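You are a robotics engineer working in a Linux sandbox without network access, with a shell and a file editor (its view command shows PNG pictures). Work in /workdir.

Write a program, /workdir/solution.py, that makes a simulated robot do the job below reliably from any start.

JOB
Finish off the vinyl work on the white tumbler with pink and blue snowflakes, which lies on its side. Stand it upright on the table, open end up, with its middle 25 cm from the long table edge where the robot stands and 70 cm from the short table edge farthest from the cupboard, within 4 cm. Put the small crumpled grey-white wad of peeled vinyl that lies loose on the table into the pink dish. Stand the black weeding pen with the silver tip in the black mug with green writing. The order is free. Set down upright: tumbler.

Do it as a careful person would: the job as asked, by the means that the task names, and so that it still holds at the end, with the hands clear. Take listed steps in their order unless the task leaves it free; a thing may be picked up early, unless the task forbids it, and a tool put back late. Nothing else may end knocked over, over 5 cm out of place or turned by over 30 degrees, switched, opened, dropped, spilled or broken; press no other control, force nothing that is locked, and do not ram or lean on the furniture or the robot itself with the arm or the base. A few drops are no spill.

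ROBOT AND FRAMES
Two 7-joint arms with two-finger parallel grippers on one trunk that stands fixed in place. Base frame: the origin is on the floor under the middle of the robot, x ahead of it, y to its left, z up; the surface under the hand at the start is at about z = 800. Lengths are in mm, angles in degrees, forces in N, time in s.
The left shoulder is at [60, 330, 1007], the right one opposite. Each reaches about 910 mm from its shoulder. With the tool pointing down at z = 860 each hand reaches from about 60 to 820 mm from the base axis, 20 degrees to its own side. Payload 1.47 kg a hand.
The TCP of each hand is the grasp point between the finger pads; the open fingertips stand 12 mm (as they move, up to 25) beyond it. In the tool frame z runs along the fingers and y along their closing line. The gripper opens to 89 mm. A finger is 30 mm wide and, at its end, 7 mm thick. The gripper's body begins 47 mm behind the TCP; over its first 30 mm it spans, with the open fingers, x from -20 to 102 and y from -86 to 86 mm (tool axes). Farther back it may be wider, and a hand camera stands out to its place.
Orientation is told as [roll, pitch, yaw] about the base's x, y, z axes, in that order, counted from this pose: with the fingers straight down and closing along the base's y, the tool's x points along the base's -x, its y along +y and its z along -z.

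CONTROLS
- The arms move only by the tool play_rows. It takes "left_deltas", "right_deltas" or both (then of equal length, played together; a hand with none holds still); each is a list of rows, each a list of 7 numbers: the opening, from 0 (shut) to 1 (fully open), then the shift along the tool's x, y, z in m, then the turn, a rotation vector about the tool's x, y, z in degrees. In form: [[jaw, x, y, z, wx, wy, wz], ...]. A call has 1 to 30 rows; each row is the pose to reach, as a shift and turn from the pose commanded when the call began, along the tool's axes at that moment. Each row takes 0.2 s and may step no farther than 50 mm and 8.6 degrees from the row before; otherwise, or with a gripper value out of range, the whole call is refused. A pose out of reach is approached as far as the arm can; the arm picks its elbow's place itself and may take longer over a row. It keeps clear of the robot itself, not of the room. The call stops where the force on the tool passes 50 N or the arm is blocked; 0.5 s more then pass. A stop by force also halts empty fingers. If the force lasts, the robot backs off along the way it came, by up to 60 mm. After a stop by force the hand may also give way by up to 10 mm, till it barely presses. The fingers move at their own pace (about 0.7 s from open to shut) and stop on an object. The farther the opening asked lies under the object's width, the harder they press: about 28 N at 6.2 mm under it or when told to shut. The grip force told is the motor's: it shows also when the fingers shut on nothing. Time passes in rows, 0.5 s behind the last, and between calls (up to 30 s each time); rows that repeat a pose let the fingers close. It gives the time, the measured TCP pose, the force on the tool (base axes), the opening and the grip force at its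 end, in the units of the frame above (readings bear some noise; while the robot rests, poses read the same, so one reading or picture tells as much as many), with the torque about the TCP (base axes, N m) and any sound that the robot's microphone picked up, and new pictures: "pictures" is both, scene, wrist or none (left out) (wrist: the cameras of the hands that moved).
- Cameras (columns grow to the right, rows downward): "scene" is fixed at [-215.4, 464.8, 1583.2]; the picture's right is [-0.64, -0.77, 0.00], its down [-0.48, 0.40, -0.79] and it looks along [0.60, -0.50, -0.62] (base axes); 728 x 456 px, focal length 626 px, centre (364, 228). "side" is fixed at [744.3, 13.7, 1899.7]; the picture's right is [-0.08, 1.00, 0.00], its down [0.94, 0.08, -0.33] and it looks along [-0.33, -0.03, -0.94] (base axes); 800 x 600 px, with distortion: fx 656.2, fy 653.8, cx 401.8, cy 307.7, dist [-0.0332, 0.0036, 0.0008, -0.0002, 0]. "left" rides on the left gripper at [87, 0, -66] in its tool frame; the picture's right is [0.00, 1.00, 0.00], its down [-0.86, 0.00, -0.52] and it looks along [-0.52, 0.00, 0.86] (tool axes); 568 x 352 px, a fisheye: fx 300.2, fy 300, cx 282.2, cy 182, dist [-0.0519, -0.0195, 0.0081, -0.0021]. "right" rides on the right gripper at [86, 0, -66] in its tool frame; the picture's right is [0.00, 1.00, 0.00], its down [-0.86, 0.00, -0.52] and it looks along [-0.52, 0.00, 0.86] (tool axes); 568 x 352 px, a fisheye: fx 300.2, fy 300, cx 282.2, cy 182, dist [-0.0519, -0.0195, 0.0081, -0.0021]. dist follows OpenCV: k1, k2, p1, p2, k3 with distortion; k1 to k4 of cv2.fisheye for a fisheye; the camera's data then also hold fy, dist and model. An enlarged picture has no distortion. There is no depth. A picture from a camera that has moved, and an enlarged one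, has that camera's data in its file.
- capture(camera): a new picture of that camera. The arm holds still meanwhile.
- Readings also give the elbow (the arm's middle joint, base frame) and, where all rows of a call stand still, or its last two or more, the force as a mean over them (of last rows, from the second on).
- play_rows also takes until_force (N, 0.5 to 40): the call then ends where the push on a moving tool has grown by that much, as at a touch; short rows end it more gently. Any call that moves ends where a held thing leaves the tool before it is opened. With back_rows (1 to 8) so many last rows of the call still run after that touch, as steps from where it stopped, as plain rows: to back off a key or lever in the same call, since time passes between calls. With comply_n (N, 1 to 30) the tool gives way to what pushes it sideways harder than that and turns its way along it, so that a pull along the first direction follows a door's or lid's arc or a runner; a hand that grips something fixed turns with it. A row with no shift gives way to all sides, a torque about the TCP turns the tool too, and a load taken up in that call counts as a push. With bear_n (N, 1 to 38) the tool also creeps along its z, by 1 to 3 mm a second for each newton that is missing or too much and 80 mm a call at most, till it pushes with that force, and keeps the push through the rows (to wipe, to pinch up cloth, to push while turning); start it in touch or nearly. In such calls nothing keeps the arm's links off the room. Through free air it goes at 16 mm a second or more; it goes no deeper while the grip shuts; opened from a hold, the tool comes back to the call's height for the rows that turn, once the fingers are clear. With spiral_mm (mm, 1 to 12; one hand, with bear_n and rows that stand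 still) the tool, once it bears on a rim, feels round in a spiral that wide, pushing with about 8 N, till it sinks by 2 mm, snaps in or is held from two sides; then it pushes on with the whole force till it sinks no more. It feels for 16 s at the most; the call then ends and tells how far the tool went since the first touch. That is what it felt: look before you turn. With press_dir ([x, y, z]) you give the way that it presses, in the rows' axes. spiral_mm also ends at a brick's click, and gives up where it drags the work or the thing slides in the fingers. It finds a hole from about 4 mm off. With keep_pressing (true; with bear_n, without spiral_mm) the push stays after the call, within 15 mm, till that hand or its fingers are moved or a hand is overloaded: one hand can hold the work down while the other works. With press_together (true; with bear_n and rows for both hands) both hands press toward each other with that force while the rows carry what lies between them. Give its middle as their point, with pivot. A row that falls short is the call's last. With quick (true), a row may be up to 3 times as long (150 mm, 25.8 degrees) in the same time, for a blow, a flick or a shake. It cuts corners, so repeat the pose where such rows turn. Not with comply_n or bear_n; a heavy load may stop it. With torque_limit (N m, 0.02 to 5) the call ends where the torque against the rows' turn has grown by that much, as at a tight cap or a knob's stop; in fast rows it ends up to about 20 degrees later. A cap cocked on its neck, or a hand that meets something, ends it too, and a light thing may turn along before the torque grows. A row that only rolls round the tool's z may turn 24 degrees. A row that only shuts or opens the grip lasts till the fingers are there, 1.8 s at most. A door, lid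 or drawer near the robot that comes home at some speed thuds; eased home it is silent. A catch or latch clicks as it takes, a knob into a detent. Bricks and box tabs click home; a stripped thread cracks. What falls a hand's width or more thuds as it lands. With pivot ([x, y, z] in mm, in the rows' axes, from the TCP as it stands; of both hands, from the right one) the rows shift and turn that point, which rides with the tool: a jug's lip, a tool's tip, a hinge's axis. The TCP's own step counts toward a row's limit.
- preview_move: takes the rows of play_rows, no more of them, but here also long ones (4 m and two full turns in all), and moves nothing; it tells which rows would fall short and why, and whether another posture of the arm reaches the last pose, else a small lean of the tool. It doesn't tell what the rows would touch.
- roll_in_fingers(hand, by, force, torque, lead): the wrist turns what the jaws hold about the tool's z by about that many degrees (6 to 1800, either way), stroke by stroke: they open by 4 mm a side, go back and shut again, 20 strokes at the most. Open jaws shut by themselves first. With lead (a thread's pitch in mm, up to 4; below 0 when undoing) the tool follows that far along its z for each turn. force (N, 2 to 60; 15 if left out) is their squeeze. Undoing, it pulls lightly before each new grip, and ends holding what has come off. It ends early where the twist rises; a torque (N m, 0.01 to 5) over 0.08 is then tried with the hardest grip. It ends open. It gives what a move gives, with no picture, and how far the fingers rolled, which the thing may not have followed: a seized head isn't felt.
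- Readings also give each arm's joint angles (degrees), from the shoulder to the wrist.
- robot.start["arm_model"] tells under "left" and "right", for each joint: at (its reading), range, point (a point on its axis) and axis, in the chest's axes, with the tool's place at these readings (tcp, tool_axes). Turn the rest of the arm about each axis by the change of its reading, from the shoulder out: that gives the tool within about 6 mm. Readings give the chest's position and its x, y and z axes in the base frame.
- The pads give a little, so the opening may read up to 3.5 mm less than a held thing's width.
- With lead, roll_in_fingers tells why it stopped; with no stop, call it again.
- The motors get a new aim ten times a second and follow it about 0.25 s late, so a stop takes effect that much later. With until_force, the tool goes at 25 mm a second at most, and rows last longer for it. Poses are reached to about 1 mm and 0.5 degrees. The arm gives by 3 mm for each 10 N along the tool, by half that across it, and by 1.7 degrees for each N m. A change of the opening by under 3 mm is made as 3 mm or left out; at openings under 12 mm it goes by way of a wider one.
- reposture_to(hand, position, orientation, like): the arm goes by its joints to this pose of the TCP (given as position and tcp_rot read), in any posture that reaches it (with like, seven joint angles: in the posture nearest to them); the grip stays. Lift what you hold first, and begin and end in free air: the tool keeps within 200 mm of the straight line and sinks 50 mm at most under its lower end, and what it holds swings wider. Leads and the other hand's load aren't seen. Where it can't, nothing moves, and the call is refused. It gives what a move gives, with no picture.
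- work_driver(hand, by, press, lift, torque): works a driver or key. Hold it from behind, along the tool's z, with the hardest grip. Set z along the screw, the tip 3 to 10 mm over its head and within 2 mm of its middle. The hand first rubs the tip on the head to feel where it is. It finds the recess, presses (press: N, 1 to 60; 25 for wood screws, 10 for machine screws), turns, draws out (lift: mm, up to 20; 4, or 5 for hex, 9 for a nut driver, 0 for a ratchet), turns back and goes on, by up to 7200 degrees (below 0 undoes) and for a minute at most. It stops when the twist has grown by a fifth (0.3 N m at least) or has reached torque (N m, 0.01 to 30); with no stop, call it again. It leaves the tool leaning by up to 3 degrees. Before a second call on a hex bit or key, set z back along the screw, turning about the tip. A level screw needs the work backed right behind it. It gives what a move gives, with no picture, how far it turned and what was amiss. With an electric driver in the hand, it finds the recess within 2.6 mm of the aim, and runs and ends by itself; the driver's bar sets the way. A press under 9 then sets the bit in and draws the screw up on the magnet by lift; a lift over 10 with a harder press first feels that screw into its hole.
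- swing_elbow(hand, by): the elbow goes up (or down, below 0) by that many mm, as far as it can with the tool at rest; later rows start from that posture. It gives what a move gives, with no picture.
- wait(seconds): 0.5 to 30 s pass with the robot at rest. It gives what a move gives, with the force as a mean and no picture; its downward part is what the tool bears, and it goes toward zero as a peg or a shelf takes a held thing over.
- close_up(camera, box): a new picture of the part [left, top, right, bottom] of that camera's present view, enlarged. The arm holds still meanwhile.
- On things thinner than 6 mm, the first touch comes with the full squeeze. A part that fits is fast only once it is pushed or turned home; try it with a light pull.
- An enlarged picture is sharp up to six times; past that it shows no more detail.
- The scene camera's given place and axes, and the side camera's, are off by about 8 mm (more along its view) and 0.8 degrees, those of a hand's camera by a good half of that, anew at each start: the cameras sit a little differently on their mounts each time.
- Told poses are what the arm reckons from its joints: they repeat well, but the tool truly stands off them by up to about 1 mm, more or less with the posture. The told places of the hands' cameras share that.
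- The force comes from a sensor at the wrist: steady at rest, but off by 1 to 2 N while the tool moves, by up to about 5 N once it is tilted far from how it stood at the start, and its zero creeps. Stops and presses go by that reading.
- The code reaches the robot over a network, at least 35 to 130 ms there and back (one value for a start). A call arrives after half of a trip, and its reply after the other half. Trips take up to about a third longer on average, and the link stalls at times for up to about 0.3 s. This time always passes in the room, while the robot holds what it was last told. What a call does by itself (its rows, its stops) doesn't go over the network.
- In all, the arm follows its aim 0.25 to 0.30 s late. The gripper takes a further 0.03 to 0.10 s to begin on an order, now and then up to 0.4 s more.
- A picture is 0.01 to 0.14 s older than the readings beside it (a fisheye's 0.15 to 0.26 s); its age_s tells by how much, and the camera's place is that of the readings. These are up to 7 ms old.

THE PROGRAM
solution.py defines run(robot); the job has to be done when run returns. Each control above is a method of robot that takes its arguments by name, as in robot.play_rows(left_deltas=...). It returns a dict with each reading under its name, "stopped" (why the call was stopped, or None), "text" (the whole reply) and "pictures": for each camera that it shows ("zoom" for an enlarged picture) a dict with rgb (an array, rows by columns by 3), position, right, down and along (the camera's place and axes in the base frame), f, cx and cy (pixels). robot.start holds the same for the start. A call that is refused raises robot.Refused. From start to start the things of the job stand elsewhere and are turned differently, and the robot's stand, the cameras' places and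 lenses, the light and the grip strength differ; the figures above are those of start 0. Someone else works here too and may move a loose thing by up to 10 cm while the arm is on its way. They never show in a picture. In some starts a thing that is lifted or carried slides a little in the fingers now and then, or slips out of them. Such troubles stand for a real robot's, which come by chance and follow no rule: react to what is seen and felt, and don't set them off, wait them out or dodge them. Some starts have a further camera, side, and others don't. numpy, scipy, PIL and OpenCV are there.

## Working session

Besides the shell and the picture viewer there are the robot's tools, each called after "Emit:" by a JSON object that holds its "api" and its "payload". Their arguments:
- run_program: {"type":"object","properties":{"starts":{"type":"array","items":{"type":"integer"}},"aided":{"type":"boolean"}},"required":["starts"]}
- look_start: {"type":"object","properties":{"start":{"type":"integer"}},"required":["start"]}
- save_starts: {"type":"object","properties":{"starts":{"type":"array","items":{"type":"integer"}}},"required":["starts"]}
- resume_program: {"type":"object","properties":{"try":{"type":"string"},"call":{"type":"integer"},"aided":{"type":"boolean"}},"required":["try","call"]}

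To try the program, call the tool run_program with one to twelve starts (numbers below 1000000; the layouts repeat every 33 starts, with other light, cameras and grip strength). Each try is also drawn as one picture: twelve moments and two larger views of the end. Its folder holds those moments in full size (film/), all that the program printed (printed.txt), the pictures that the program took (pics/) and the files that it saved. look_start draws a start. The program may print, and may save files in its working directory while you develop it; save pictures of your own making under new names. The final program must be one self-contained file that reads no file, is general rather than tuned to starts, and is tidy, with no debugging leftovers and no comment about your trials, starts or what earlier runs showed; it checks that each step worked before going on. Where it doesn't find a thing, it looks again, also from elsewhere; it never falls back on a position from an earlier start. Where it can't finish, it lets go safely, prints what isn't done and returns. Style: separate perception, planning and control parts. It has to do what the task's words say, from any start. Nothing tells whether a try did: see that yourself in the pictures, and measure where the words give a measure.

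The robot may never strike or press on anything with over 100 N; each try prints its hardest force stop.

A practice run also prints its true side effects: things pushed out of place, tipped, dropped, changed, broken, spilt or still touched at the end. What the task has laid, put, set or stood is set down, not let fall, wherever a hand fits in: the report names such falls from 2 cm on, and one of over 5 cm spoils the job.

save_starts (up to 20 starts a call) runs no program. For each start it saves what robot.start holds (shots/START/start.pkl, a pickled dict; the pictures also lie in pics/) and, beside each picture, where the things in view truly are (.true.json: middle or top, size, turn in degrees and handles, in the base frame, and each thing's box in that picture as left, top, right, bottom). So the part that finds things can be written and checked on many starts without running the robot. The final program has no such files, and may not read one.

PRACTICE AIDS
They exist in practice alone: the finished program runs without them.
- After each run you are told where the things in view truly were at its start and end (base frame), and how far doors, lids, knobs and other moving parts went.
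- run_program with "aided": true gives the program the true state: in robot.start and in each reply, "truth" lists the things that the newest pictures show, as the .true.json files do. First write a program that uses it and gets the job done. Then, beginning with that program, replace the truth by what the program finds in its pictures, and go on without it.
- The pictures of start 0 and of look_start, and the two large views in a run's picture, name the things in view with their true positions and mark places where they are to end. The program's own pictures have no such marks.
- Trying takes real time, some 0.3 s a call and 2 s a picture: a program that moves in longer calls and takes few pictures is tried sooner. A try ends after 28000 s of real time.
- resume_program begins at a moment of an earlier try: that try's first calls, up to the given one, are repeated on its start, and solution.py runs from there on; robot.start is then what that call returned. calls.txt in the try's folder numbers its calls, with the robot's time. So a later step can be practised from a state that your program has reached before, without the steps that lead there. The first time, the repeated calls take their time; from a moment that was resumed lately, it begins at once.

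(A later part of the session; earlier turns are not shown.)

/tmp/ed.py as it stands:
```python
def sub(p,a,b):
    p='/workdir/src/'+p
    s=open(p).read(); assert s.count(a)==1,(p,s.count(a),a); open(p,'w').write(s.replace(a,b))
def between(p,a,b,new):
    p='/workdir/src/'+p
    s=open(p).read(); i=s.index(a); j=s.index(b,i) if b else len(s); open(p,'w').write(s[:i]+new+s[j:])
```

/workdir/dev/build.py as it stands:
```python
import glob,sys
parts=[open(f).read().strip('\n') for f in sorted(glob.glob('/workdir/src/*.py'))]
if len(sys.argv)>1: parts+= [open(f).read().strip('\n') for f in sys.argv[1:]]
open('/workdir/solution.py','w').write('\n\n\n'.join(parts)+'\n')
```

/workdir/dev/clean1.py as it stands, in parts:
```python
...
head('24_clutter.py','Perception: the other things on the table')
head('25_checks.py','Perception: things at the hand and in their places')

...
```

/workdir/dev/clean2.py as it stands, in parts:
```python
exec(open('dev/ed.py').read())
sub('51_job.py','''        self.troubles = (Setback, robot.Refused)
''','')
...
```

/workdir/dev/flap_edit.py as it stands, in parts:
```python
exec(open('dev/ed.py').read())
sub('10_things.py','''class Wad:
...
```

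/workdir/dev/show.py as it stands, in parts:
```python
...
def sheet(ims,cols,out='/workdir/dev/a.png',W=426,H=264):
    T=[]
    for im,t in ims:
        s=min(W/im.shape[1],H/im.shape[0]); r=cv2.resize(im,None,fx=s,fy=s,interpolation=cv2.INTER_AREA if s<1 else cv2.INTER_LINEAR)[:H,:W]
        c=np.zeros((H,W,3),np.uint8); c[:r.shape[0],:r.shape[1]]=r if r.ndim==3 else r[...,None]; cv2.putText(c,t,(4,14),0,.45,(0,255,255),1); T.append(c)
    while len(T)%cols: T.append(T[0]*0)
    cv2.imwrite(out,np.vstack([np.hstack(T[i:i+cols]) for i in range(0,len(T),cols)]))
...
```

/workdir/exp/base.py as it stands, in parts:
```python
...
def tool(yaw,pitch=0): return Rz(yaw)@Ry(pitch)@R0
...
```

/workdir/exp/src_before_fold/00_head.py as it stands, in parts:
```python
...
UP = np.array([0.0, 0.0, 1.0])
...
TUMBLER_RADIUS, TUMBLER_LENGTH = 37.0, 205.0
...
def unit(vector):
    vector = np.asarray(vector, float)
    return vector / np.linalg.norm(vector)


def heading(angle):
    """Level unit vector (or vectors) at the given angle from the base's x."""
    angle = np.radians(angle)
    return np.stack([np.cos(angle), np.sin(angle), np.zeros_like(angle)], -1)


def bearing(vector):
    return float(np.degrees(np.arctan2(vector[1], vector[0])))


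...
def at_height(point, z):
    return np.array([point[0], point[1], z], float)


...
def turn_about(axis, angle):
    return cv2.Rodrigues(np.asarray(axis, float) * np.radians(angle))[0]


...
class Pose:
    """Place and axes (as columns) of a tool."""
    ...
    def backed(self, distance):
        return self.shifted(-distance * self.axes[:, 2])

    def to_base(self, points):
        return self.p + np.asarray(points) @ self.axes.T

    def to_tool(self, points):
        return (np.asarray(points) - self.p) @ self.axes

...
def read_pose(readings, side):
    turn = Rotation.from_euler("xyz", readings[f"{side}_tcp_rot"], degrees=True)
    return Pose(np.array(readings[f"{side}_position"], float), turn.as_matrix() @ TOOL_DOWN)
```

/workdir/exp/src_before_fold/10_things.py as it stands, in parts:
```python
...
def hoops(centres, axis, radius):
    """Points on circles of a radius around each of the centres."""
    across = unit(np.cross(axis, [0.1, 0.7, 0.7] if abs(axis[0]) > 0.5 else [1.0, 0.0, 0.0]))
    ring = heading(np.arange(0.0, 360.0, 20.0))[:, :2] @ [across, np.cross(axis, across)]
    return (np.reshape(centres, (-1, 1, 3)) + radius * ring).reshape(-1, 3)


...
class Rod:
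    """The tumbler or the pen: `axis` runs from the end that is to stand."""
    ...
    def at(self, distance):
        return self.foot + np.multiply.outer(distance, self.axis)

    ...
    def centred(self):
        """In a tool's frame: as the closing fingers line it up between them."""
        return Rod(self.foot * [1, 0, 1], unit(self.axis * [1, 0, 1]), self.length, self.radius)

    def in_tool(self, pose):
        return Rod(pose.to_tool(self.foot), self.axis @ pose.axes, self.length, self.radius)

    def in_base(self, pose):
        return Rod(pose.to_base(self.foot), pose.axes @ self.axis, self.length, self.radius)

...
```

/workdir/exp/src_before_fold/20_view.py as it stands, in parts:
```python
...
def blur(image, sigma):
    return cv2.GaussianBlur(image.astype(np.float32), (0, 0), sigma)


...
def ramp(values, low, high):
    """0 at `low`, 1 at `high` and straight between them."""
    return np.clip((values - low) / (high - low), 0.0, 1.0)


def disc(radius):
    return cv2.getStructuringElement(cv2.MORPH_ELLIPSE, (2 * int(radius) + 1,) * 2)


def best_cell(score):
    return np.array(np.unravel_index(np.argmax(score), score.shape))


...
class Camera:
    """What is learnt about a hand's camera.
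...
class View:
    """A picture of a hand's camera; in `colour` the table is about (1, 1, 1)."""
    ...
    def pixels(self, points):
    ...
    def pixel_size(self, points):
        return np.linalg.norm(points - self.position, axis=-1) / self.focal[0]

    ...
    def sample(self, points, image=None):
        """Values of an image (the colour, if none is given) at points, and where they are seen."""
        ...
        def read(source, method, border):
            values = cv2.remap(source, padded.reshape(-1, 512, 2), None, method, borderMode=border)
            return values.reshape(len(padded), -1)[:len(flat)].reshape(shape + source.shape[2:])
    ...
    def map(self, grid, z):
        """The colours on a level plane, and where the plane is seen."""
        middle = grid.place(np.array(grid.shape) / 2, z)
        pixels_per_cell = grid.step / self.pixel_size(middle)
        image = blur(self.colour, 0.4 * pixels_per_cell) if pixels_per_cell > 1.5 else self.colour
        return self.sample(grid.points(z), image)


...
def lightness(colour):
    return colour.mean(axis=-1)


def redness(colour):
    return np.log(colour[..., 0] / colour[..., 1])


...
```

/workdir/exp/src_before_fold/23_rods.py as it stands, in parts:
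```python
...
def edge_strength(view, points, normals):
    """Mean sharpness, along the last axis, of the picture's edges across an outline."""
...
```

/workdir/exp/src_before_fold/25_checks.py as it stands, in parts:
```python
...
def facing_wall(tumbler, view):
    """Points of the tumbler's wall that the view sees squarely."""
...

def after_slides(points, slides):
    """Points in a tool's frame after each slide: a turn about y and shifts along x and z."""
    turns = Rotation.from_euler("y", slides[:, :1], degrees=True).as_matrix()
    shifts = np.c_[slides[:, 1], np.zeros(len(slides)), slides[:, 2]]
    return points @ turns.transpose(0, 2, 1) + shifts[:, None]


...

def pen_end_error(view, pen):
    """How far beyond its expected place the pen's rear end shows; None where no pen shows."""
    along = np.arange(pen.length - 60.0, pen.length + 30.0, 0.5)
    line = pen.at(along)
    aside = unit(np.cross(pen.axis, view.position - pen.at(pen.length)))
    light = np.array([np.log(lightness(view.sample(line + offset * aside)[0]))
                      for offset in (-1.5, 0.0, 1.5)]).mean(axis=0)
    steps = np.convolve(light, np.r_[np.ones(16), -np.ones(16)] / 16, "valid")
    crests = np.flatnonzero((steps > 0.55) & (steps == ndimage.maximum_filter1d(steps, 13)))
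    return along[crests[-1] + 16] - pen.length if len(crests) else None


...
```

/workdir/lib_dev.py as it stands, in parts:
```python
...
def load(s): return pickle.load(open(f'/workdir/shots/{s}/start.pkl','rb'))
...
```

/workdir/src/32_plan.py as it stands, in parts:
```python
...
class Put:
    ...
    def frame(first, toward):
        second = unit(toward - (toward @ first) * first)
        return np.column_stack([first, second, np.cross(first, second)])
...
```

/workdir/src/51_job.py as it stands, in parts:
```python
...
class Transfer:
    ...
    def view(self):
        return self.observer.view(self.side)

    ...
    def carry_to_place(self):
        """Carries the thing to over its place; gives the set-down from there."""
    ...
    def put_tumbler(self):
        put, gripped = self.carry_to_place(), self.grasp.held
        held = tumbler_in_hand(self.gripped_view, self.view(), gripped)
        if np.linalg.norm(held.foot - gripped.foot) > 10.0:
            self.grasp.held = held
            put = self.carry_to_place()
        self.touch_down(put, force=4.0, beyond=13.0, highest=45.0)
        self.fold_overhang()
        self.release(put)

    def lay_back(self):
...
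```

```bash
cd /workdir; cat > dev/slideset.py <<'EOF'
import pickle,glob,sys,os,numpy as np
exec('\n'.join(open(f).read() for f in sorted(glob.glob('/workdir/src/*.py'))))
out=[]
for f in sorted(glob.glob('/workdir/runs/*/log.pkl')):
    d=os.path.dirname(f)
    try: L=pickle.load(open(f,'rb')); cal=pickle.load(open(d+'/cal.pkl','rb'))
    except Exception as e: continue
    for i,e in enumerate(L):
        if isinstance(e,dict) and e.get('tag')=='put_tumbler' and L[i-1]['tag']=='take':
            T=[[t for t in x['st'].get('truth',[]) if t['name']=='snowflake tumbler'] for x in (L[i-1],e)]
            if not all(T): continue
            out.append(dict(run=os.path.basename(d),side=e['cam'],cal=cal[0][e['cam']],tz=cal[1],views=[(x['pic'],{k:v for k,v in x['st'].items() if k.startswith(e['cam'])}) for x in (L[i-1],e)],truth=[t[0] for t in T]))
pickle.dump(out,open('/workdir/dev/slideset.pkl','wb')); print(len(out))
EOF
python3 dev/slideset.py; grep -n "def view" -A8 src/50_observe.py | head -30; grep -n "def edge_strength" -A14 src/*.py
```

```text
67
30:    def view(self, side, picture=None):
31-        picture = picture or self.hands.picture(side)
32-        return View(picture, self.cameras[side], self.hands.pose(side), self.hands.width(side))
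33-
34:    def view_from(self, side, pose):
35-        if not self.pilot.send(side, pose):
36-            return None
37-        if self.hands.width(side) < FULL_OPENING - 5.0:
38-            self.hands.grip(side, FULL_OPENING)
39-        return self.view(side)
40-
41-    def zoom(self, wide, point, reach):
42-        half = min(reach / wide.pixel_size(point), wide.height / 2)
--
47:    def views_of(self, target, distance, reach, looks):
48-        """Wide and enlarged views of a target, each pair from another place."""
49-        options = [(cost + 0.03 * self.hands.pose(side).distance_to(pose), side, pose)
50-                   for cost, side, pose in self.planner.viewpoints(target, distance, looks)]
51-        tried = []
52-        for _, side, pose in sorted(options, key=lambda option: option[0]):
53-            if len(tried) < 4 and all(hand != side or pose.angle_to(other) > 18.0
54-                                      for hand, other in tried):
55-                tried.append((side, pose))
src/23_rods.py:89:def edge_strength(view, points, normals):
src/23_rods.py-90-    """Mean sharpness, along the last axis, of the picture's edges across an outline."""
src/23_rods.py-91-    size = float(view.pixel_size(points.reshape(-1, 3).mean(axis=0)))
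src/23_rods.py-92-    image, gap = blur(np.log(view.colour), max(0.5, 0.6 / size)), max(1.0, 0.8 * size)
src/23_rods.py-93-    inner, seen = view.sample(points - gap * normals, image)
src/23_rods.py-94-    outer, _ = view.sample(points + gap * normals, image)
src/23_rods.py-95-    step = np.tanh(np.abs(lightness(inner - outer)) / 0.12)
src/23_rods.py-96-    return np.where(seen, step, 0.2).mean(axis=-1) / max(size, 0.8) ** 2
src/23_rods.py-97-
src/23_rods.py-98-
src/23_rods.py-99-def flank_points(view, centres, axis):
src/23_rods.py-100-    """Points on the two lines along which the view grazes a tumbler, and their normals."""
src/23_rods.py-101-    toward = view.position - centres
src/23_rods.py-102-    toward -= (toward @ axis)[:, None] * axis
src/23_rods.py-103-    distance = np.linalg.norm(toward, axis=-1, keepdims=True)
```

```bash
cd /workdir; cat > dev/slidetest.py <<'EOF'
import pickle,glob,sys,os,time,numpy as np
np.set_printoptions(precision=1,suppress=True,linewidth=200)
exec('\n'.join(open(f).read() for f in sorted(glob.glob('/workdir/src/*.py'))))
if len(sys.argv)>1: exec(open(sys.argv[1]).read())
S=pickle.load(open('/workdir/dev/slideset.pkl','rb'))
def mk(c,k):
    pic,st=c['views'][k]; s=c['side']
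    return View(pic,Camera(s,*c['cal']),read_pose(st,s),st[s+'_grip_width'])
def nominal(c,g):
    axis=heading(bearing(g.tool.axes[:,0])); true=np.array(c['truth'][0]['centre'])
    base=g.tool.backed(-5.0).p
    cen=min((base+(102.5-r)*axis for r in (110,125,95)),key=lambda p:np.linalg.norm(p-true))
    cen=at_height(cen,c['tz']+37)
    return Rod(cen-102.5*axis,axis,205.,37.).in_tool(g.tool).centred()
def one(c):
    g,n=mk(c,0),mk(c,1); held=nominal(c,g); t=time.time()
    est=tumbler_in_hand(g,n,held); t=time.time()-t
    T=c['truth'][1]; tc=n.tool.to_tool(T['centre']); e=est.in_base(n.tool)
    tilt=np.degrees(np.arcsin(e.axis@heading(bearing(n.tool.axes[:,2]))))
    err=est.centre-tc; terr=abs(abs(tilt)-T['tilt'])
    slid=np.linalg.norm(tc-g.tool.to_tool(c['truth'][0]['centre']))
    return c['run'],slid,T['tilt'],tilt,err,terr,globals().get('INFO'),t
if __name__=='__main__':
    from multiprocessing import Pool
    cv2.setNumThreads(1)
    R=Pool(4).map(one,S)
    for r in R:
        if r[1]>3 or r[2]>1 or r[5]>1.5 or np.linalg.norm(r[4][::2])>4: print(r[0],'slid %.0f tilt %d est %.1f'%r[1:4],'err',r[4],r[6])
    print('tilt err',np.percentile([r[5] for r in R],[50,90,100]),'pos',np.percentile([np.linalg.norm(r[4][::2]) for r in R],[50,90,100]),'t',np.mean([r[7] for r in R]))
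    if R[0][6] is not None: print('score',np.sort([r[6][0] for r in R])[:12]*100)
EOF
nproc; python3 dev/slidetest.py
cat > exp/slide2.py <<'EOF'
def print_likeness(first, points, second, places, grain=1.6):
    def read(view, where):
        size = float(np.median(view.pixel_size(np.reshape(where, (-1, 3))[::17])))
        values, seen = view.sample(where, blur(redness(view.colour), max(0.6, grain / size)))
        return np.clip(values, -0.3, 0.3), seen
    wanted, _ = read(first, points)
    values, seen = read(second, places)
    share = seen / (seen.sum(axis=-1, keepdims=True) + 1e-6)
    wanted, values = (v - (v * share).sum(axis=-1, keepdims=True) for v in (wanted, values))
    spreads = [(v ** 2 * share).sum(axis=-1) + 1e-4 for v in (wanted, values)]
    likeness = (wanted * values * share).sum(axis=-1) / np.sqrt(spreads[0] * spreads[1])
    return likeness * ramp(seen.mean(axis=-1), 0.2, 0.4)

def tumbler_in_hand(gripped, now, held):
    global INFO
    points = facing_wall(held.in_base(gripped.tool), gripped)[::2]
    local = gripped.tool.to_tool(points)
    pivot = np.median(local, axis=0)
    def likeness(slides, grain):
        places = now.tool.to_base(pivot + after_slides(local - pivot, slides))
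        return print_likeness(gripped, points, now, places, grain)
    slides = np.array(list(itertools.product(range(-24, 33, 8), range(-72, 19, 3), range(-28, 41, 4))), float)
    best = slides[np.argmax(likeness(slides, 2.5))]
    near = np.array(list(itertools.product(range(-3, 4), repeat=3)))
    for step, grain in (((3.0, 1.0, 1.5), 1.6), ((1.0, 0.5, 0.5), 1.0), ((0.5, 0.25, 0.25), 1.0)):
        slides = best + near * step
        score = likeness(slides, grain)
        best = slides[np.argmax(score)]
    INFO = (round(float(score.max()),2), best, len(points))
    axes = turn_about([0, 1, 0], best[0])
    return held.in_base(Pose(pivot + [best[1], 0.0, best[2]] - axes @ pivot, axes))
EOF
python3 dev/slidetest.py exp/slide2.py
```

```text
2
011_start0 slid 4 tilt 1 est -2.1 err [-2.1  0.7 -2.5] None
011_start1 slid 28 tilt 21 est -14.7 err [ -3.2  -2.5 -13.5] None
011_start1 slid 0 tilt 0 est 89.9 err [-63.4  -0.2  16.9] None
012_start6 slid 1 tilt 0 est -1.5 err [-4.1 -0.   0.9] None
012_start7 slid 1 tilt 0 est -0.0 err [-4.3 -0.9 -0.4] None
015_start10 slid 3 tilt 3 est -1.7 err [-7.5 -0.5 -3.9] None
015_start11 slid 8 tilt 5 est -6.8 err [ 3.1 -0.4 -1.1] None
015_start13 slid 34 tilt 5 est 3.1 err [-2.9 -0.3  2.6] None
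015_start14 slid 1 tilt 0 est -0.0 err [-4.6 -0.1 -1. ] None
015_start15 slid 1 tilt 0 est -0.8 err [-4.2  0.4 -3.6] None
016_start16 slid 2 tilt 0 est -1.6 err [-0.7 -0.9  0.8] None
016_start19 slid 5 tilt 0 est -1.6 err [-1.9 -0.7  0. ] None
016_start20 slid 5 tilt 8 est 0.4 err [ 0.4 -0.5 -4.3] None
016_start21 slid 4 tilt 8 est -0.1 err [-0.9 -0.9 -2.7] None
016_start21 slid 2 tilt 0 est 0.7 err [-5.1 -0.4 -0. ] None
021_start46 slid 5 tilt 1 est -0.5 err [-3.1 -0.4 -1.2] None
021_start49 slid 6 tilt 3 est -2.4 err [-2.2 -0.6  0.4] None
032_start40 slid 1 tilt 1 est -0.7 err [-4.   0.5 -2.1] None
032_start53 slid 1 tilt 0 est 0.9 err [-4.1  0.2 -3. ] None
032_start55 slid 0 tilt 0 est -1.7 err [ 0.7 -0.3  1.3] None
038_start23 slid 4 tilt 0 est -1.5 err [-1.7  0.3 -1.2] None
038_start27 slid 3 tilt 4 est -4.0 err [ 5.3  0.5 -2.1] None
038_start30 slid 5 tilt 7 est -0.1 err [-1.2  0.3 -4.2] None
038_start74 slid 2 tilt 0 est -0.3 err [-3.4 -0.2 -2.9] None
046_start12 slid 1 tilt 0 est 0.5 err [-4.2  0.4  0.3] None
046_start23 slid 37 tilt 13 est -0.0 err [32.  -0.2 17.5] None
046_start27 slid 9 tilt 4 est 0.1 err [ 5.9  0.3 -2.7] None
046_start30 slid 5 tilt 2 est -0.7 err [ 1.6 -0.1 -2.3] None
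046_start5 slid 5 tilt 1 est 0.3 err [-5.3 -0.3 -1.8] None
tilt err [ 0.7  2.7 89.9] pos [ 2.9  5.5 65.6] t 0.17590638772765202
011_start0 slid 4 tilt 1 est -2.3 err [-2.3  0.7 -1.8] (0.92, array([ 2.5, -4.8, -1.2]), 208)
011_start1 slid 28 tilt 21 est 2.3 err [ 18.3  -2.5 -37.2] (0.51, array([ -2. ,   6.8, -10.8]), 153)
011_start1 slid 0 tilt 0 est 89.9 err [-63.4  -0.2  16.9] (0.99, array([0., 0., 0.]), 358)
011_start3 slid 1 tilt 0 est 3.7 err [-3.3  0.1 -5.7] (0.93, array([-3.5, -2.2,  0.8]), 173)
012_start5 slid 0 tilt 0 est 2.5 err [-1.3 -0.1 -2.9] (0.91, array([-2.5, -0.8, -0.8]), 160)
012_start6 slid 1 tilt 0 est -0.5 err [-4.9 -0.  -0.3] (0.96, array([ 0.5, -2.5, -0.8]), 176)
012_start7 slid 1 tilt 0 est 0.5 err [-4.6 -0.9 -1. ] (0.94, array([-0.5, -2.2,  0. ]), 200)
012_start8 slid 1 tilt 0 est 1.9 err [-4.8 -0.  -1.2] (0.89, array([-2. , -2.5,  0.2]), 222)
015_start10 slid 3 tilt 3 est -1.7 err [-7.6 -0.5 -3.6] (0.87, array([ 1.5, -3.2, -1.2]), 135)
015_start11 slid 8 tilt 5 est -6.5 err [ 3.1 -0.4 -1.8] (0.87, array([  6.5, -10.8,  -3.2]), 199)
015_start12 slid 1 tilt 0 est 1.8 err [-4.5 -0.1 -0.9] (0.92, array([-2. , -1. , -0.2]), 209)
015_start13 slid 34 tilt 5 est -10.4 err [28.8 -0.3  2.4] (0.64, array([ 10.5, -12. ,  -2.2]), 261)
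015_start14 slid 1 tilt 0 est 1.0 err [-5.5 -0.1 -2.3] (0.97, array([-1. , -1. , -0.2]), 158)
015_start15 slid 1 tilt 0 est 0.9 err [-5.3  0.4 -5. ] (0.95, array([-1. , -1.2, -2. ]), 243)
016_start18 slid 2 tilt 1 est -1.2 err [-4.1  0.3  2.7] (0.91, array([ 1. , -2.2,  1. ]), 184)
016_start19 slid 5 tilt 0 est -1.1 err [-2.7 -0.7 -0.4] (0.95, array([ 1. , -4.2, -1.8]), 238)
016_start20 slid 5 tilt 8 est -5.6 err [-22.6  -0.5   8.7] (0.63, array([  6. , -27.5,   6.5]), 153)
016_start21 slid 4 tilt 8 est -10.1 err [ 3.9 -0.9  2.8] (0.61, array([10. , -3. , -4.5]), 164)
016_start21 slid 2 tilt 0 est 2.5 err [-7.9 -0.4 -0.9] (0.75, array([-2.5, -2.8,  1. ]), 165)
020_start37 slid 1 tilt 0 est 1.6 err [-2.9  0.   0.1] (0.96, array([-1.5, -1.2,  0.5]), 154)
021_start41 slid 1 tilt 0 est 1.9 err [-2.9 -0.4 -1.8] (0.94, array([-2. , -2.8,  0.8]), 169)
021_start43 slid 1 tilt 0 est 2.9 err [-4.9  0.5 -5. ] (0.73, array([-3. , -0.5,  0. ]), 128)
021_start44 slid 1 tilt 0 est 2.0 err [-4.8  0.2 -3.1] (0.94, array([-2. , -1. , -1.2]), 200)
021_start46 slid 5 tilt 1 est 3.2 err [-6.4 -0.4 -5.4] (0.9, array([-3. , -7.2, -0.2]), 189)
021_start49 slid 6 tilt 3 est -3.1 err [-1.6 -0.6  1. ] (0.88, array([ 3. , -7.2, -1. ]), 117)
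021_start50 slid 1 tilt 0 est 1.8 err [-5.   0.  -2.5] (0.96, array([-2. , -2.5, -0.2]), 86)
032_start40 slid 1 tilt 1 est 0.5 err [-5.1  0.5 -3.2] (0.97, array([-0.5, -1.5, -1.2]), 182)
032_start51 slid 1 tilt 0 est 3.0 err [-5.3 -0.4 -4.2] (0.96, array([-3. , -1. ,  0.5]), 138)
032_start53 slid 1 tilt 0 est 2.2 err [-4.8  0.2 -4.8] (0.86, array([-2. , -0.2, -1.8]), 217)
032_start54 slid 1 tilt 0 est -1.6 err [ 2.7 -0.3  1.1] (0.97, array([ 1.5, -1.2, -0.5]), 140)
032_start55 slid 0 tilt 0 est -3.2 err [ 1.9 -0.3  3.2] (0.88, array([ 3. , -0.8, -0.5]), 159)
038_start23 slid 4 tilt 0 est -1.5 err [-1.8  0.3 -1. ] (0.95, array([ 1.5, -4. , -1.8]), 197)
038_start27 slid 3 tilt 4 est -4.2 err [ 5.6  0.5 -2.1] (0.88, array([ 4. , -2.8, -2.8]), 258)
038_start30 slid 5 tilt 7 est -12.6 err [-1.7  0.3  4. ] (0.63, array([12.5, -9.2, -2. ]), 236)
038_start74 slid 2 tilt 0 est 1.2 err [-4.7 -0.2 -4.8] (0.97, array([-1.5, -2. , -1.5]), 146)
046_start12 slid 1 tilt 0 est 1.8 err [-4.7  0.4 -1.7] (0.93, array([-2. , -0.8, -0.2]), 193)
046_start23 slid 37 tilt 13 est -28.5 err [62.3 -0.2 22.3] (0.63, array([ 28.5,   5. , -16.8]), 189)
046_start27 slid 9 tilt 4 est -3.9 err [-9.9  0.3  3.5] (0.69, array([  4. , -18.5,   3.8]), 261)
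046_start30 slid 5 tilt 2 est -1.4 err [ 2.1 -0.1 -1.5] (0.96, array([ 1.5, -5.8, -0.8]), 158)
046_start5 slid 5 tilt 1 est 1.3 err [-6.9 -0.3 -2.9] (0.86, array([-1. , -7.8,  0. ]), 176)
tilt err [ 1.1  3.1 89.9] pos [ 3.6  8.4 66.2] t 0.3530151808439796
score [51. 61. 63. 63. 63. 64. 69. 73. 75. 85. 85. 86.]
```

```bash
cd /workdir; cat > dev/unw.py <<'EOF'
import sys; sys.argv=sys.argv[:1]
exec(open('/workdir/dev/slidetest.py').read().split("if __name__")[0])
sys.path.insert(0,'/workdir/dev'); from show import sheet
def unwrap(v,rod):
    toward=v.position-rod.foot; toward=unit(toward-(toward@rod.axis)*rod.axis)
    ring=heading(np.arange(-60,61,.5))[:,:2]@[toward,np.cross(rod.axis,toward)]
    P=rod.at(np.arange(215,95,-.33))[:,None]+37*ring
    im,seen=v.sample(P); return np.uint8(np.clip(im*seen[...,None]*150,0,255))[...,::-1].copy(), np.linalg.norm(np.cross(v.position-rod.foot,rod.axis))-37
ims=[]
for name,sign in (('046_start27',-1),('046_start23',-1),('038_start30',-1),('016_start20',-1),('015_start13',-1),('046_start30',-1)):
    c=[c for c in S if c['run']==name][0]; g,n=mk(c,0),mk(c,1)
    a=heading(bearing(g.tool.axes[:,0])); r0=Rod(np.array(c['truth'][0]['centre'])-102.5*a,a,205.,37.)
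    T=c['truth'][1]; t=np.radians(sign*T['tilt']); a=UP*np.cos(t)+heading(bearing(n.tool.axes[:,2]))*np.sin(t)
    r1=Rod(np.array(T['centre'])-102.5*a,a,205.,37.)
    for v,r in ((g,r0),(n,r1)):
        im,d=unwrap(v,r); ims.append((im,f'{name[2:]} d{d:.0f}'))
    print(name,g.tool.to_tool(r0.centre),n.tool.to_tool(r1.centre),c['truth'][0]['yaw'],bearing(g.tool.axes[:,0]),c['truth'][0]['tilt'],c['cal'][0])
sheet(ims,6,W=241,H=364)
EOF
python3 dev/unw.py
```

```text
046_start27 [-4.7  0.5  5.9] [-13.4  -0.3   8.5] -111.0 -20.800000000000004 90 [  2.2  -1.3 -10.1  -0.1  -0.5  -0.3]
046_start23 [-6.2  0.6  4.8] [-39.5   0.2 -12. ] -111.0 -21.199999999999985 90 [ 5.7 -2.9 -4.8  0.3  0.1 -0. ]
038_start30 [-3.6  0.4  5.1] [-6.3 -0.3  8.9] -112.0 -21.699999999999978 90 [ 0.5  0.7 -6.3  0.5  0.  -0.1]
016_start20 [-5.6  0.3  4.9] [-7.9  0.5  9.9] -65.0 25.300000000000015 90 [ 3.   2.2  1.1 -0.2 -0.3 -0.4]
015_start13 [-7.3 -0.   6.6] [-40.8   0.3   7.4] -111.0 -21.099999999999984 90 [ 0.1 -0.9 -9.9 -0.  -0.   0. ]
046_start30 [-9.3  0.3  6.1] [-14.2   0.1   8.3] -109.0 -18.30000000000001 90 [-0.7  1.7  3.  -0.3 -0.4  0. ]
```

View /workdir/dev/a.png

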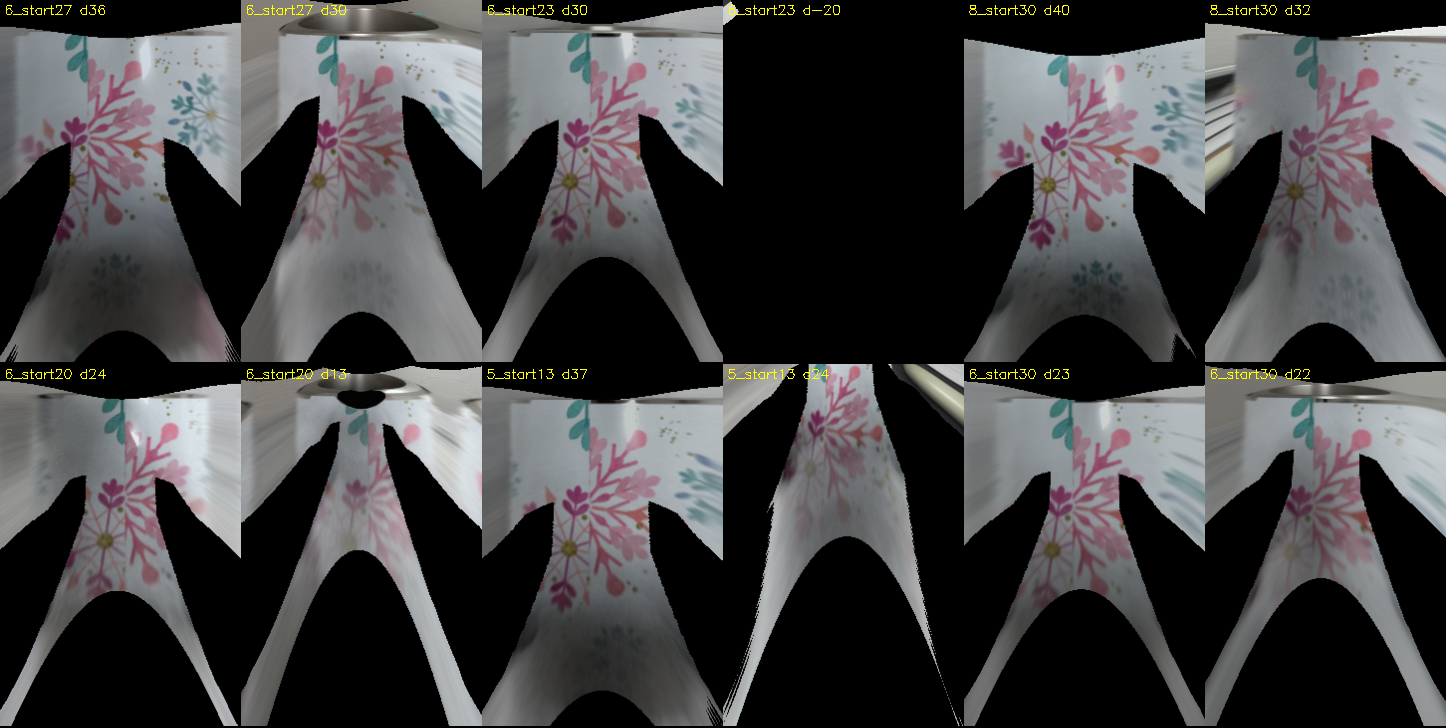

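```bash
cd /workdir; cat > exp/slide3.py <<'EOF'
def print_matches(first, second):
    """Pixels at which two views show the same details of the print."""
    sift = cv2.SIFT_create(contrastThreshold=0.02)
    (marks, looks), (others, other_looks) = (sift.detectAndCompute(
        np.uint8(255.0 * ramp(redness(view.colour), -0.6, 0.9)), view.clear) for view in (first, second))
    if min(len(marks), len(others)) < 2:
        return np.zeros((2, 0, 2))
    pairs = [(marks[best.queryIdx].pt, others[best.trainIdx].pt)
             for best, second_best in cv2.BFMatcher().knnMatch(looks, other_looks, k=2)
             if best.distance < 0.8 * second_best.distance]
    return np.reshape(pairs, (-1, 2, 2)).transpose(1, 0, 2)

def on_wall(view, pixels, tumbler):
    rays = view.rays(pixels) @ view.frame().axes.T
    start, across = (np.cross(v, tumbler.axis) for v in (view.position - tumbler.foot, rays))
    a, b, c = (across ** 2).sum(axis=1), across @ start, start @ start - tumbler.radius ** 2
    with np.errstate(invalid="ignore"):
        return view.position + rays * ((-b - np.sqrt(b * b - a * c)) / a)[:, None]

def tumbler_in_hand(gripped, now, held):
    global INFO
    before, after = print_matches(gripped, now)
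    points = gripped.tool.to_tool(on_wall(gripped, before, held.in_base(gripped.tool)))
    hit = np.isfinite(points[:, 0])
    points, after = points[hit], after[hit]
    def moved(slide):
        axes = turn_about([0, 1, 0], slide[0]) @ turn_about(held.axis, slide[3])
        return Pose(held.centre + [slide[1], 0.0, slide[2]] - axes @ held.centre, axes)
    def misses(slide):
        return now.pixels(now.tool.to_base(moved(slide).to_base(points))) - after
    slide = np.zeros(4)
    for scale in (30.0, 6.0, 1.5):
        slide = least_squares(lambda s: misses(s).ravel(), slide, loss="cauchy", f_scale=scale).x
    d=np.linalg.norm(misses(slide),axis=1)
    INFO = (int((d<4).sum())/100, len(d), round(float(np.median(d)),1), slide)
    return held.in_base(moved(slide))
EOF
python3 dev/slidetest.py exp/slide3.py
```

```text
011_start0 slid 4 tilt 1 est -0.7 err [-4.3  0.7 -3.1] (1.12, 135, 1.5, array([ 0.9, -5. , -0.3, -1.2]))
011_start1 slid 28 tilt 21 est -22.0 err [ 38.3  -2.5 -11. ] (0.01, 13, 129.3, array([22.3, 25.4, 13.1, 12.9]))
011_start1 slid 0 tilt 0 est 89.9 err [-63.2  -0.2  16.8] (0.33, 35, 0.4, array([ 0. ,  0.2, -0.1, -0.1]))
012_start6 slid 1 tilt 0 est -0.1 err [-4.5 -0.  -1.3] (1.56, 160, 0.4, array([ 0.1, -1.7, -1.3,  0.5]))
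015_start10 slid 3 tilt 3 est -2.5 err [-6.4 -0.5 -2.7] (0.79, 92, 1.2, array([ 2.3, -1.1,  1.4,  0.8]))
015_start11 slid 8 tilt 5 est -5.2 err [ 1.1 -0.4 -2.2] (0.43, 53, 0.9, array([ 5.2, -8. ,  2. ,  1.6]))
015_start13 slid 34 tilt 5 est 5.0 err [-2.5 -0.3 -0.8] (0.5, 67, 0.6, array([ -5. , -35.8,   0.8,  -6.8]))
015_start14 slid 1 tilt 0 est 0.2 err [-4.4 -0.1 -2.1] (1.33, 135, 0.5, array([-0.2, -0.6, -1.1, -0.9]))
015_start15 slid 1 tilt 0 est 0.0 err [-4.8  0.4 -4. ] (1.91, 208, 0.6, array([-0.1, -1.4, -1.9, -1.2]))
016_start19 slid 5 tilt 0 est -0.0 err [-4.9 -0.7 -0.2] (1.32, 146, 0.5, array([-0.1, -5.9, -0.7, -1.3]))
016_start20 slid 5 tilt 8 est -8.7 err [-1.8 -0.5  1.6] (0.08, 11, 1.9, array([ 9.1, -2.3,  5.9,  2.2]))
016_start21 slid 4 tilt 8 est -7.9 err [-2.5 -0.9 -0.2] (0.21, 31, 1.9, array([ 7.8, -1.6,  2.5, -5.5]))
016_start21 slid 2 tilt 0 est 0.3 err [-4.3 -0.4 -0.9] (1.35, 155, 1.7, array([-0.3, -0.8, -1.8, -2.9]))
021_start43 slid 1 tilt 0 est 0.4 err [-3.1  0.5 -3. ] (1.46, 168, 1.5, array([-0.5, -0.8, -1.7, -2.4]))
021_start46 slid 5 tilt 1 est -0.9 err [-2.8 -0.4 -1. ] (1.11, 134, 1.0, array([ 1.1, -5.6,  1. , -1.1]))
021_start49 slid 6 tilt 3 est -2.7 err [-2.6 -0.6  0.6] (0.35, 40, 0.9, array([ 2.6, -6.1,  1.8,  0.4]))
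032_start40 slid 1 tilt 1 est 0.2 err [-5.   0.5 -2.8] (2.0, 226, 0.7, array([-0.2, -1.7, -1.4, -0.6]))
032_start53 slid 1 tilt 0 est 0.5 err [-4.   0.2 -2.7] (1.72, 201, 1.2, array([-0.3, -0.7, -1.3, -2.4]))
038_start23 slid 4 tilt 0 est -0.4 err [-2.8  0.3 -1.9] (1.42, 153, 0.5, array([ 0.4, -3.9, -1.3,  0.8]))
038_start27 slid 3 tilt 4 est -3.6 err [ 3.2  0.5 -0.8] (1.1, 121, 0.9, array([ 3.4, -2.5,  1. , -1.5]))
038_start30 slid 5 tilt 7 est -7.0 err [-4.   0.3 -1.4] (0.85, 112, 1.8, array([ 6.9, -2.8,  2.8,  3.9]))
038_start74 slid 2 tilt 0 est -0.1 err [-3.5 -0.2 -3.8] (1.83, 193, 0.4, array([-0.2, -1.7, -2.3, -0.5]))
046_start23 slid 37 tilt 13 est 13.9 err [-3.2 -0.2 -1.7] (0.53, 61, 0.7, array([-13.9, -35.2, -19.2,  -6.8]))
046_start27 slid 9 tilt 4 est -3.9 err [-4.1  0.3 -0. ] (0.67, 84, 1.1, array([  4. , -10. ,   2.7,   4.3]))
046_start30 slid 5 tilt 2 est -1.3 err [ 1.2 -0.1 -1. ] (0.8, 90, 0.8, array([ 1.4, -5.5,  1.4, -0.5]))
046_start5 slid 5 tilt 1 est -1.2 err [-3.4 -0.3 -1.8] (0.99, 109, 0.9, array([ 1.5, -4.9,  0. , -2. ]))
tilt err [ 0.2  0.7 89.9] pos [ 2.9  5.  65.3] t 0.23396129750493747
score [ 1.  8. 21. 33. 35. 43. 50. 53. 67. 79. 79. 80.]
```

```bash
cd /workdir; python3 - <<'EOF'
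exec(open('dev/ed.py').read())
between('25_checks.py','def after_slides(','def pen_end_error(','''def print_matches(first, second):
    """The pixels at which two views show the same details of the print."""
    sift = cv2.SIFT_create(contrastThreshold=0.02)
    (marks, looks), (other_marks, other_looks) = (
        sift.detectAndCompute(np.uint8(255.0 * ramp(redness(view.colour), -0.6, 0.9)), view.clear)
        for view in (first, second))
    pairs = []
    if min(len(marks), len(other_marks)) >= 2:
        pairs = [(marks[best.queryIdx].pt, other_marks[best.trainIdx].pt)
                 for best, rival in cv2.BFMatcher().knnMatch(looks, other_looks, k=2)
                 if best.distance < 0.8 * rival.distance]
    return np.reshape(pairs, (-1, 2, 2)).transpose(1, 0, 2)


def wall_points(view, pixels, tumbler):
    """Where the pixels' rays meet the tumbler's wall, and which of them do."""
    rays = view.rays(pixels) @ view.frame().axes.T
    start, across = (np.cross(each, tumbler.axis) for each in (view.position - tumbler.foot, rays))
    a, b, c = (across ** 2).sum(axis=1), across @ start, start @ start - tumbler.radius ** 2
    meets = b * b > a * c
    depths = (-b - np.sqrt(np.abs(b * b - a * c))) / a
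    return (view.position + rays * depths[:, None])[meets], meets


def slide_by_print(gripped, now, held):
    """How the held tumbler has moved in the tool's frame since the view `gripped`, or None."""
    before, after = print_matches(gripped, now)
    points, meets = wall_points(gripped, before, held.in_base(gripped.tool))
    if len(points) < 7:
        return None

    def motion(turn, roll, along, out):
        axes = turn_about([0, 1, 0], turn) @ turn_about(held.axis, roll)
        return Pose(held.centre + [along, 0.0, out] - axes @ held.centre, axes)

    def misses(slide):
        moved = motion(*slide).to_base(gripped.tool.to_tool(points))
        return (now.pixels(now.tool.to_base(moved)) - after[meets]).ravel()
    slide = np.zeros(4)
    for scale in (30.0, 6.0, 1.5):
        slide = least_squares(misses, slide, loss="cauchy", f_scale=scale).x
    fits = np.linalg.norm(misses(slide).reshape(-1, 2), axis=1) < 4.0
    return motion(*slide) if fits.sum() >= 7 and fits.mean() > 0.3 else None


def slide_by_mouth(view, held):
    """The same from the steel rim, for a tumbler that has tipped too near to show its print."""
    turns = Rotation.from_euler("y", np.arange(-15.0, 30.0)[:, None], degrees=True).as_matrix()
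    shifts = np.array(list(itertools.product(
        np.arange(-54.0, 10.0, 1.5), [0.0], np.arange(-9.0, 22.0, 1.5))))
    too_near = blur(lightness(view.colour), 1.5) < 0.07
    view.clear[cv2.dilate(np.uint8(too_near), disc(7)) > 0] = 0

    def rings(depth, radius):
        turned = hoops(held.at(held.length - depth), held.axis, radius) @ turns.transpose(0, 2, 1)
        return view.tool.to_base(turned[:, None] + shifts[:, None])
    sharpness = 0.0
    for depth, radius in ((0.0, TUMBLER_RADIUS - 3.0), (2.0, TUMBLER_RADIUS)):
        ring = rings(depth, radius)
        sharpness += edge_strength(view, ring, rings(depth, radius + 1.0) - ring)
    turn, shift = best_cell(sharpness)
    return Pose(shifts[shift], turns[turn]) if sharpness.max() > 2.0 else None


def tumbler_in_hand(gripped, now, held):
    """The held tumbler in the tool's frame after any slide since the view `gripped`."""
    slide = slide_by_print(gripped, now, held) or slide_by_mouth(now, held)
    return held.in_base(slide) if slide else held


''')
sub('51_job.py','''        put, gripped = self.carry_to_place(), self.grasp.held
        held = tumbler_in_hand(self.gripped_view, self.view(), gripped)
        if np.linalg.norm(held.foot - gripped.foot) > 10.0:
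            self.grasp.held = held
            put = self.carry_to_place()
''','''        put, gripped = self.carry_to_place(), self.grasp.held
        for _ in range(3):
            held, planned = tumbler_in_hand(self.gripped_view, self.view(), gripped), self.grasp.held
            if (np.linalg.norm(held.foot - planned.foot) < 6.0
                    and held.axis @ planned.axis > np.cos(np.radians(1.2))):
                break
            self.grasp.held = held
            put = self.carry_to_place()
''')
EOF
python3 dev/slidetest.py; grep -n "print_likeness" src/*.py
```

```text
011_start0 slid 4 tilt 1 est -0.7 err [-4.3  0.7 -3.1] None
011_start1 slid 28 tilt 21 est -14.7 err [ -3.2  -2.5 -13.5] None
011_start1 slid 0 tilt 0 est 89.9 err [-63.2  -0.2  16.8] None
012_start6 slid 1 tilt 0 est -0.1 err [-4.5 -0.  -1.3] None
015_start10 slid 3 tilt 3 est -2.5 err [-6.4 -0.5 -2.7] None
015_start11 slid 8 tilt 5 est -5.2 err [ 1.1 -0.4 -2.2] None
015_start13 slid 34 tilt 5 est 5.0 err [-2.5 -0.3 -0.8] None
015_start14 slid 1 tilt 0 est 0.2 err [-4.4 -0.1 -2.1] None
015_start15 slid 1 tilt 0 est 0.0 err [-4.8  0.4 -4. ] None
016_start19 slid 5 tilt 0 est -0.0 err [-4.9 -0.7 -0.2] None
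016_start20 slid 5 tilt 8 est -8.7 err [-1.8 -0.5  1.6] None
016_start21 slid 4 tilt 8 est -7.9 err [-2.5 -0.9 -0.2] None
016_start21 slid 2 tilt 0 est 0.3 err [-4.3 -0.4 -0.9] None
021_start43 slid 1 tilt 0 est 0.4 err [-3.1  0.5 -3. ] None
021_start46 slid 5 tilt 1 est -0.9 err [-2.8 -0.4 -1. ] None
021_start49 slid 6 tilt 3 est -2.7 err [-2.6 -0.6  0.6] None
032_start40 slid 1 tilt 1 est 0.2 err [-5.   0.5 -2.8] None
032_start53 slid 1 tilt 0 est 0.5 err [-4.   0.2 -2.7] None
038_start23 slid 4 tilt 0 est -0.4 err [-2.8  0.3 -1.9] None
038_start27 slid 3 tilt 4 est -3.6 err [ 3.2  0.5 -0.8] None
038_start30 slid 5 tilt 7 est -7.0 err [-4.   0.3 -1.4] None
038_start74 slid 2 tilt 0 est -0.1 err [-3.5 -0.2 -3.8] None
046_start23 slid 37 tilt 13 est 13.9 err [-3.2 -0.2 -1.7] None
046_start27 slid 9 tilt 4 est -3.9 err [-4.1  0.3 -0. ] None
046_start30 slid 5 tilt 2 est -1.3 err [ 1.2 -0.1 -1. ] None
046_start5 slid 5 tilt 1 est -1.2 err [-3.4 -0.3 -1.8] None
tilt err [ 0.2  0.7 89.9] pos [ 2.9  5.  65.3] t 0.22922015190124512
src/25_checks.py:20:def print_likeness(first, points, second, places):
src/25_checks.py:41:    return print_likeness(before, points, now, points + shifts).max() > 0.5
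```

```bash
cd /workdir; python3 - <<'EOF'
import sys; sys.argv=sys.argv[:1]
exec(open('/workdir/dev/slidetest.py').read().split("if __name__")[0])
c=S[-1]; g,n=mk(c,0),mk(c,1); h=nominal(c,g)
n.colour[:]=1.0
print(slide_by_print(g,n,h), tumbler_in_hand(g,n,h) is h)
g.colour[:]=1.0
print(slide_by_print(g,n,h))
EOF
python3 dev/build.py; python3 dev/lint.py; python3 dev/build.py exp/spy.py
```

```text
None True
None
attrs never read set()
long [2436] trailing [] blank3 0
```

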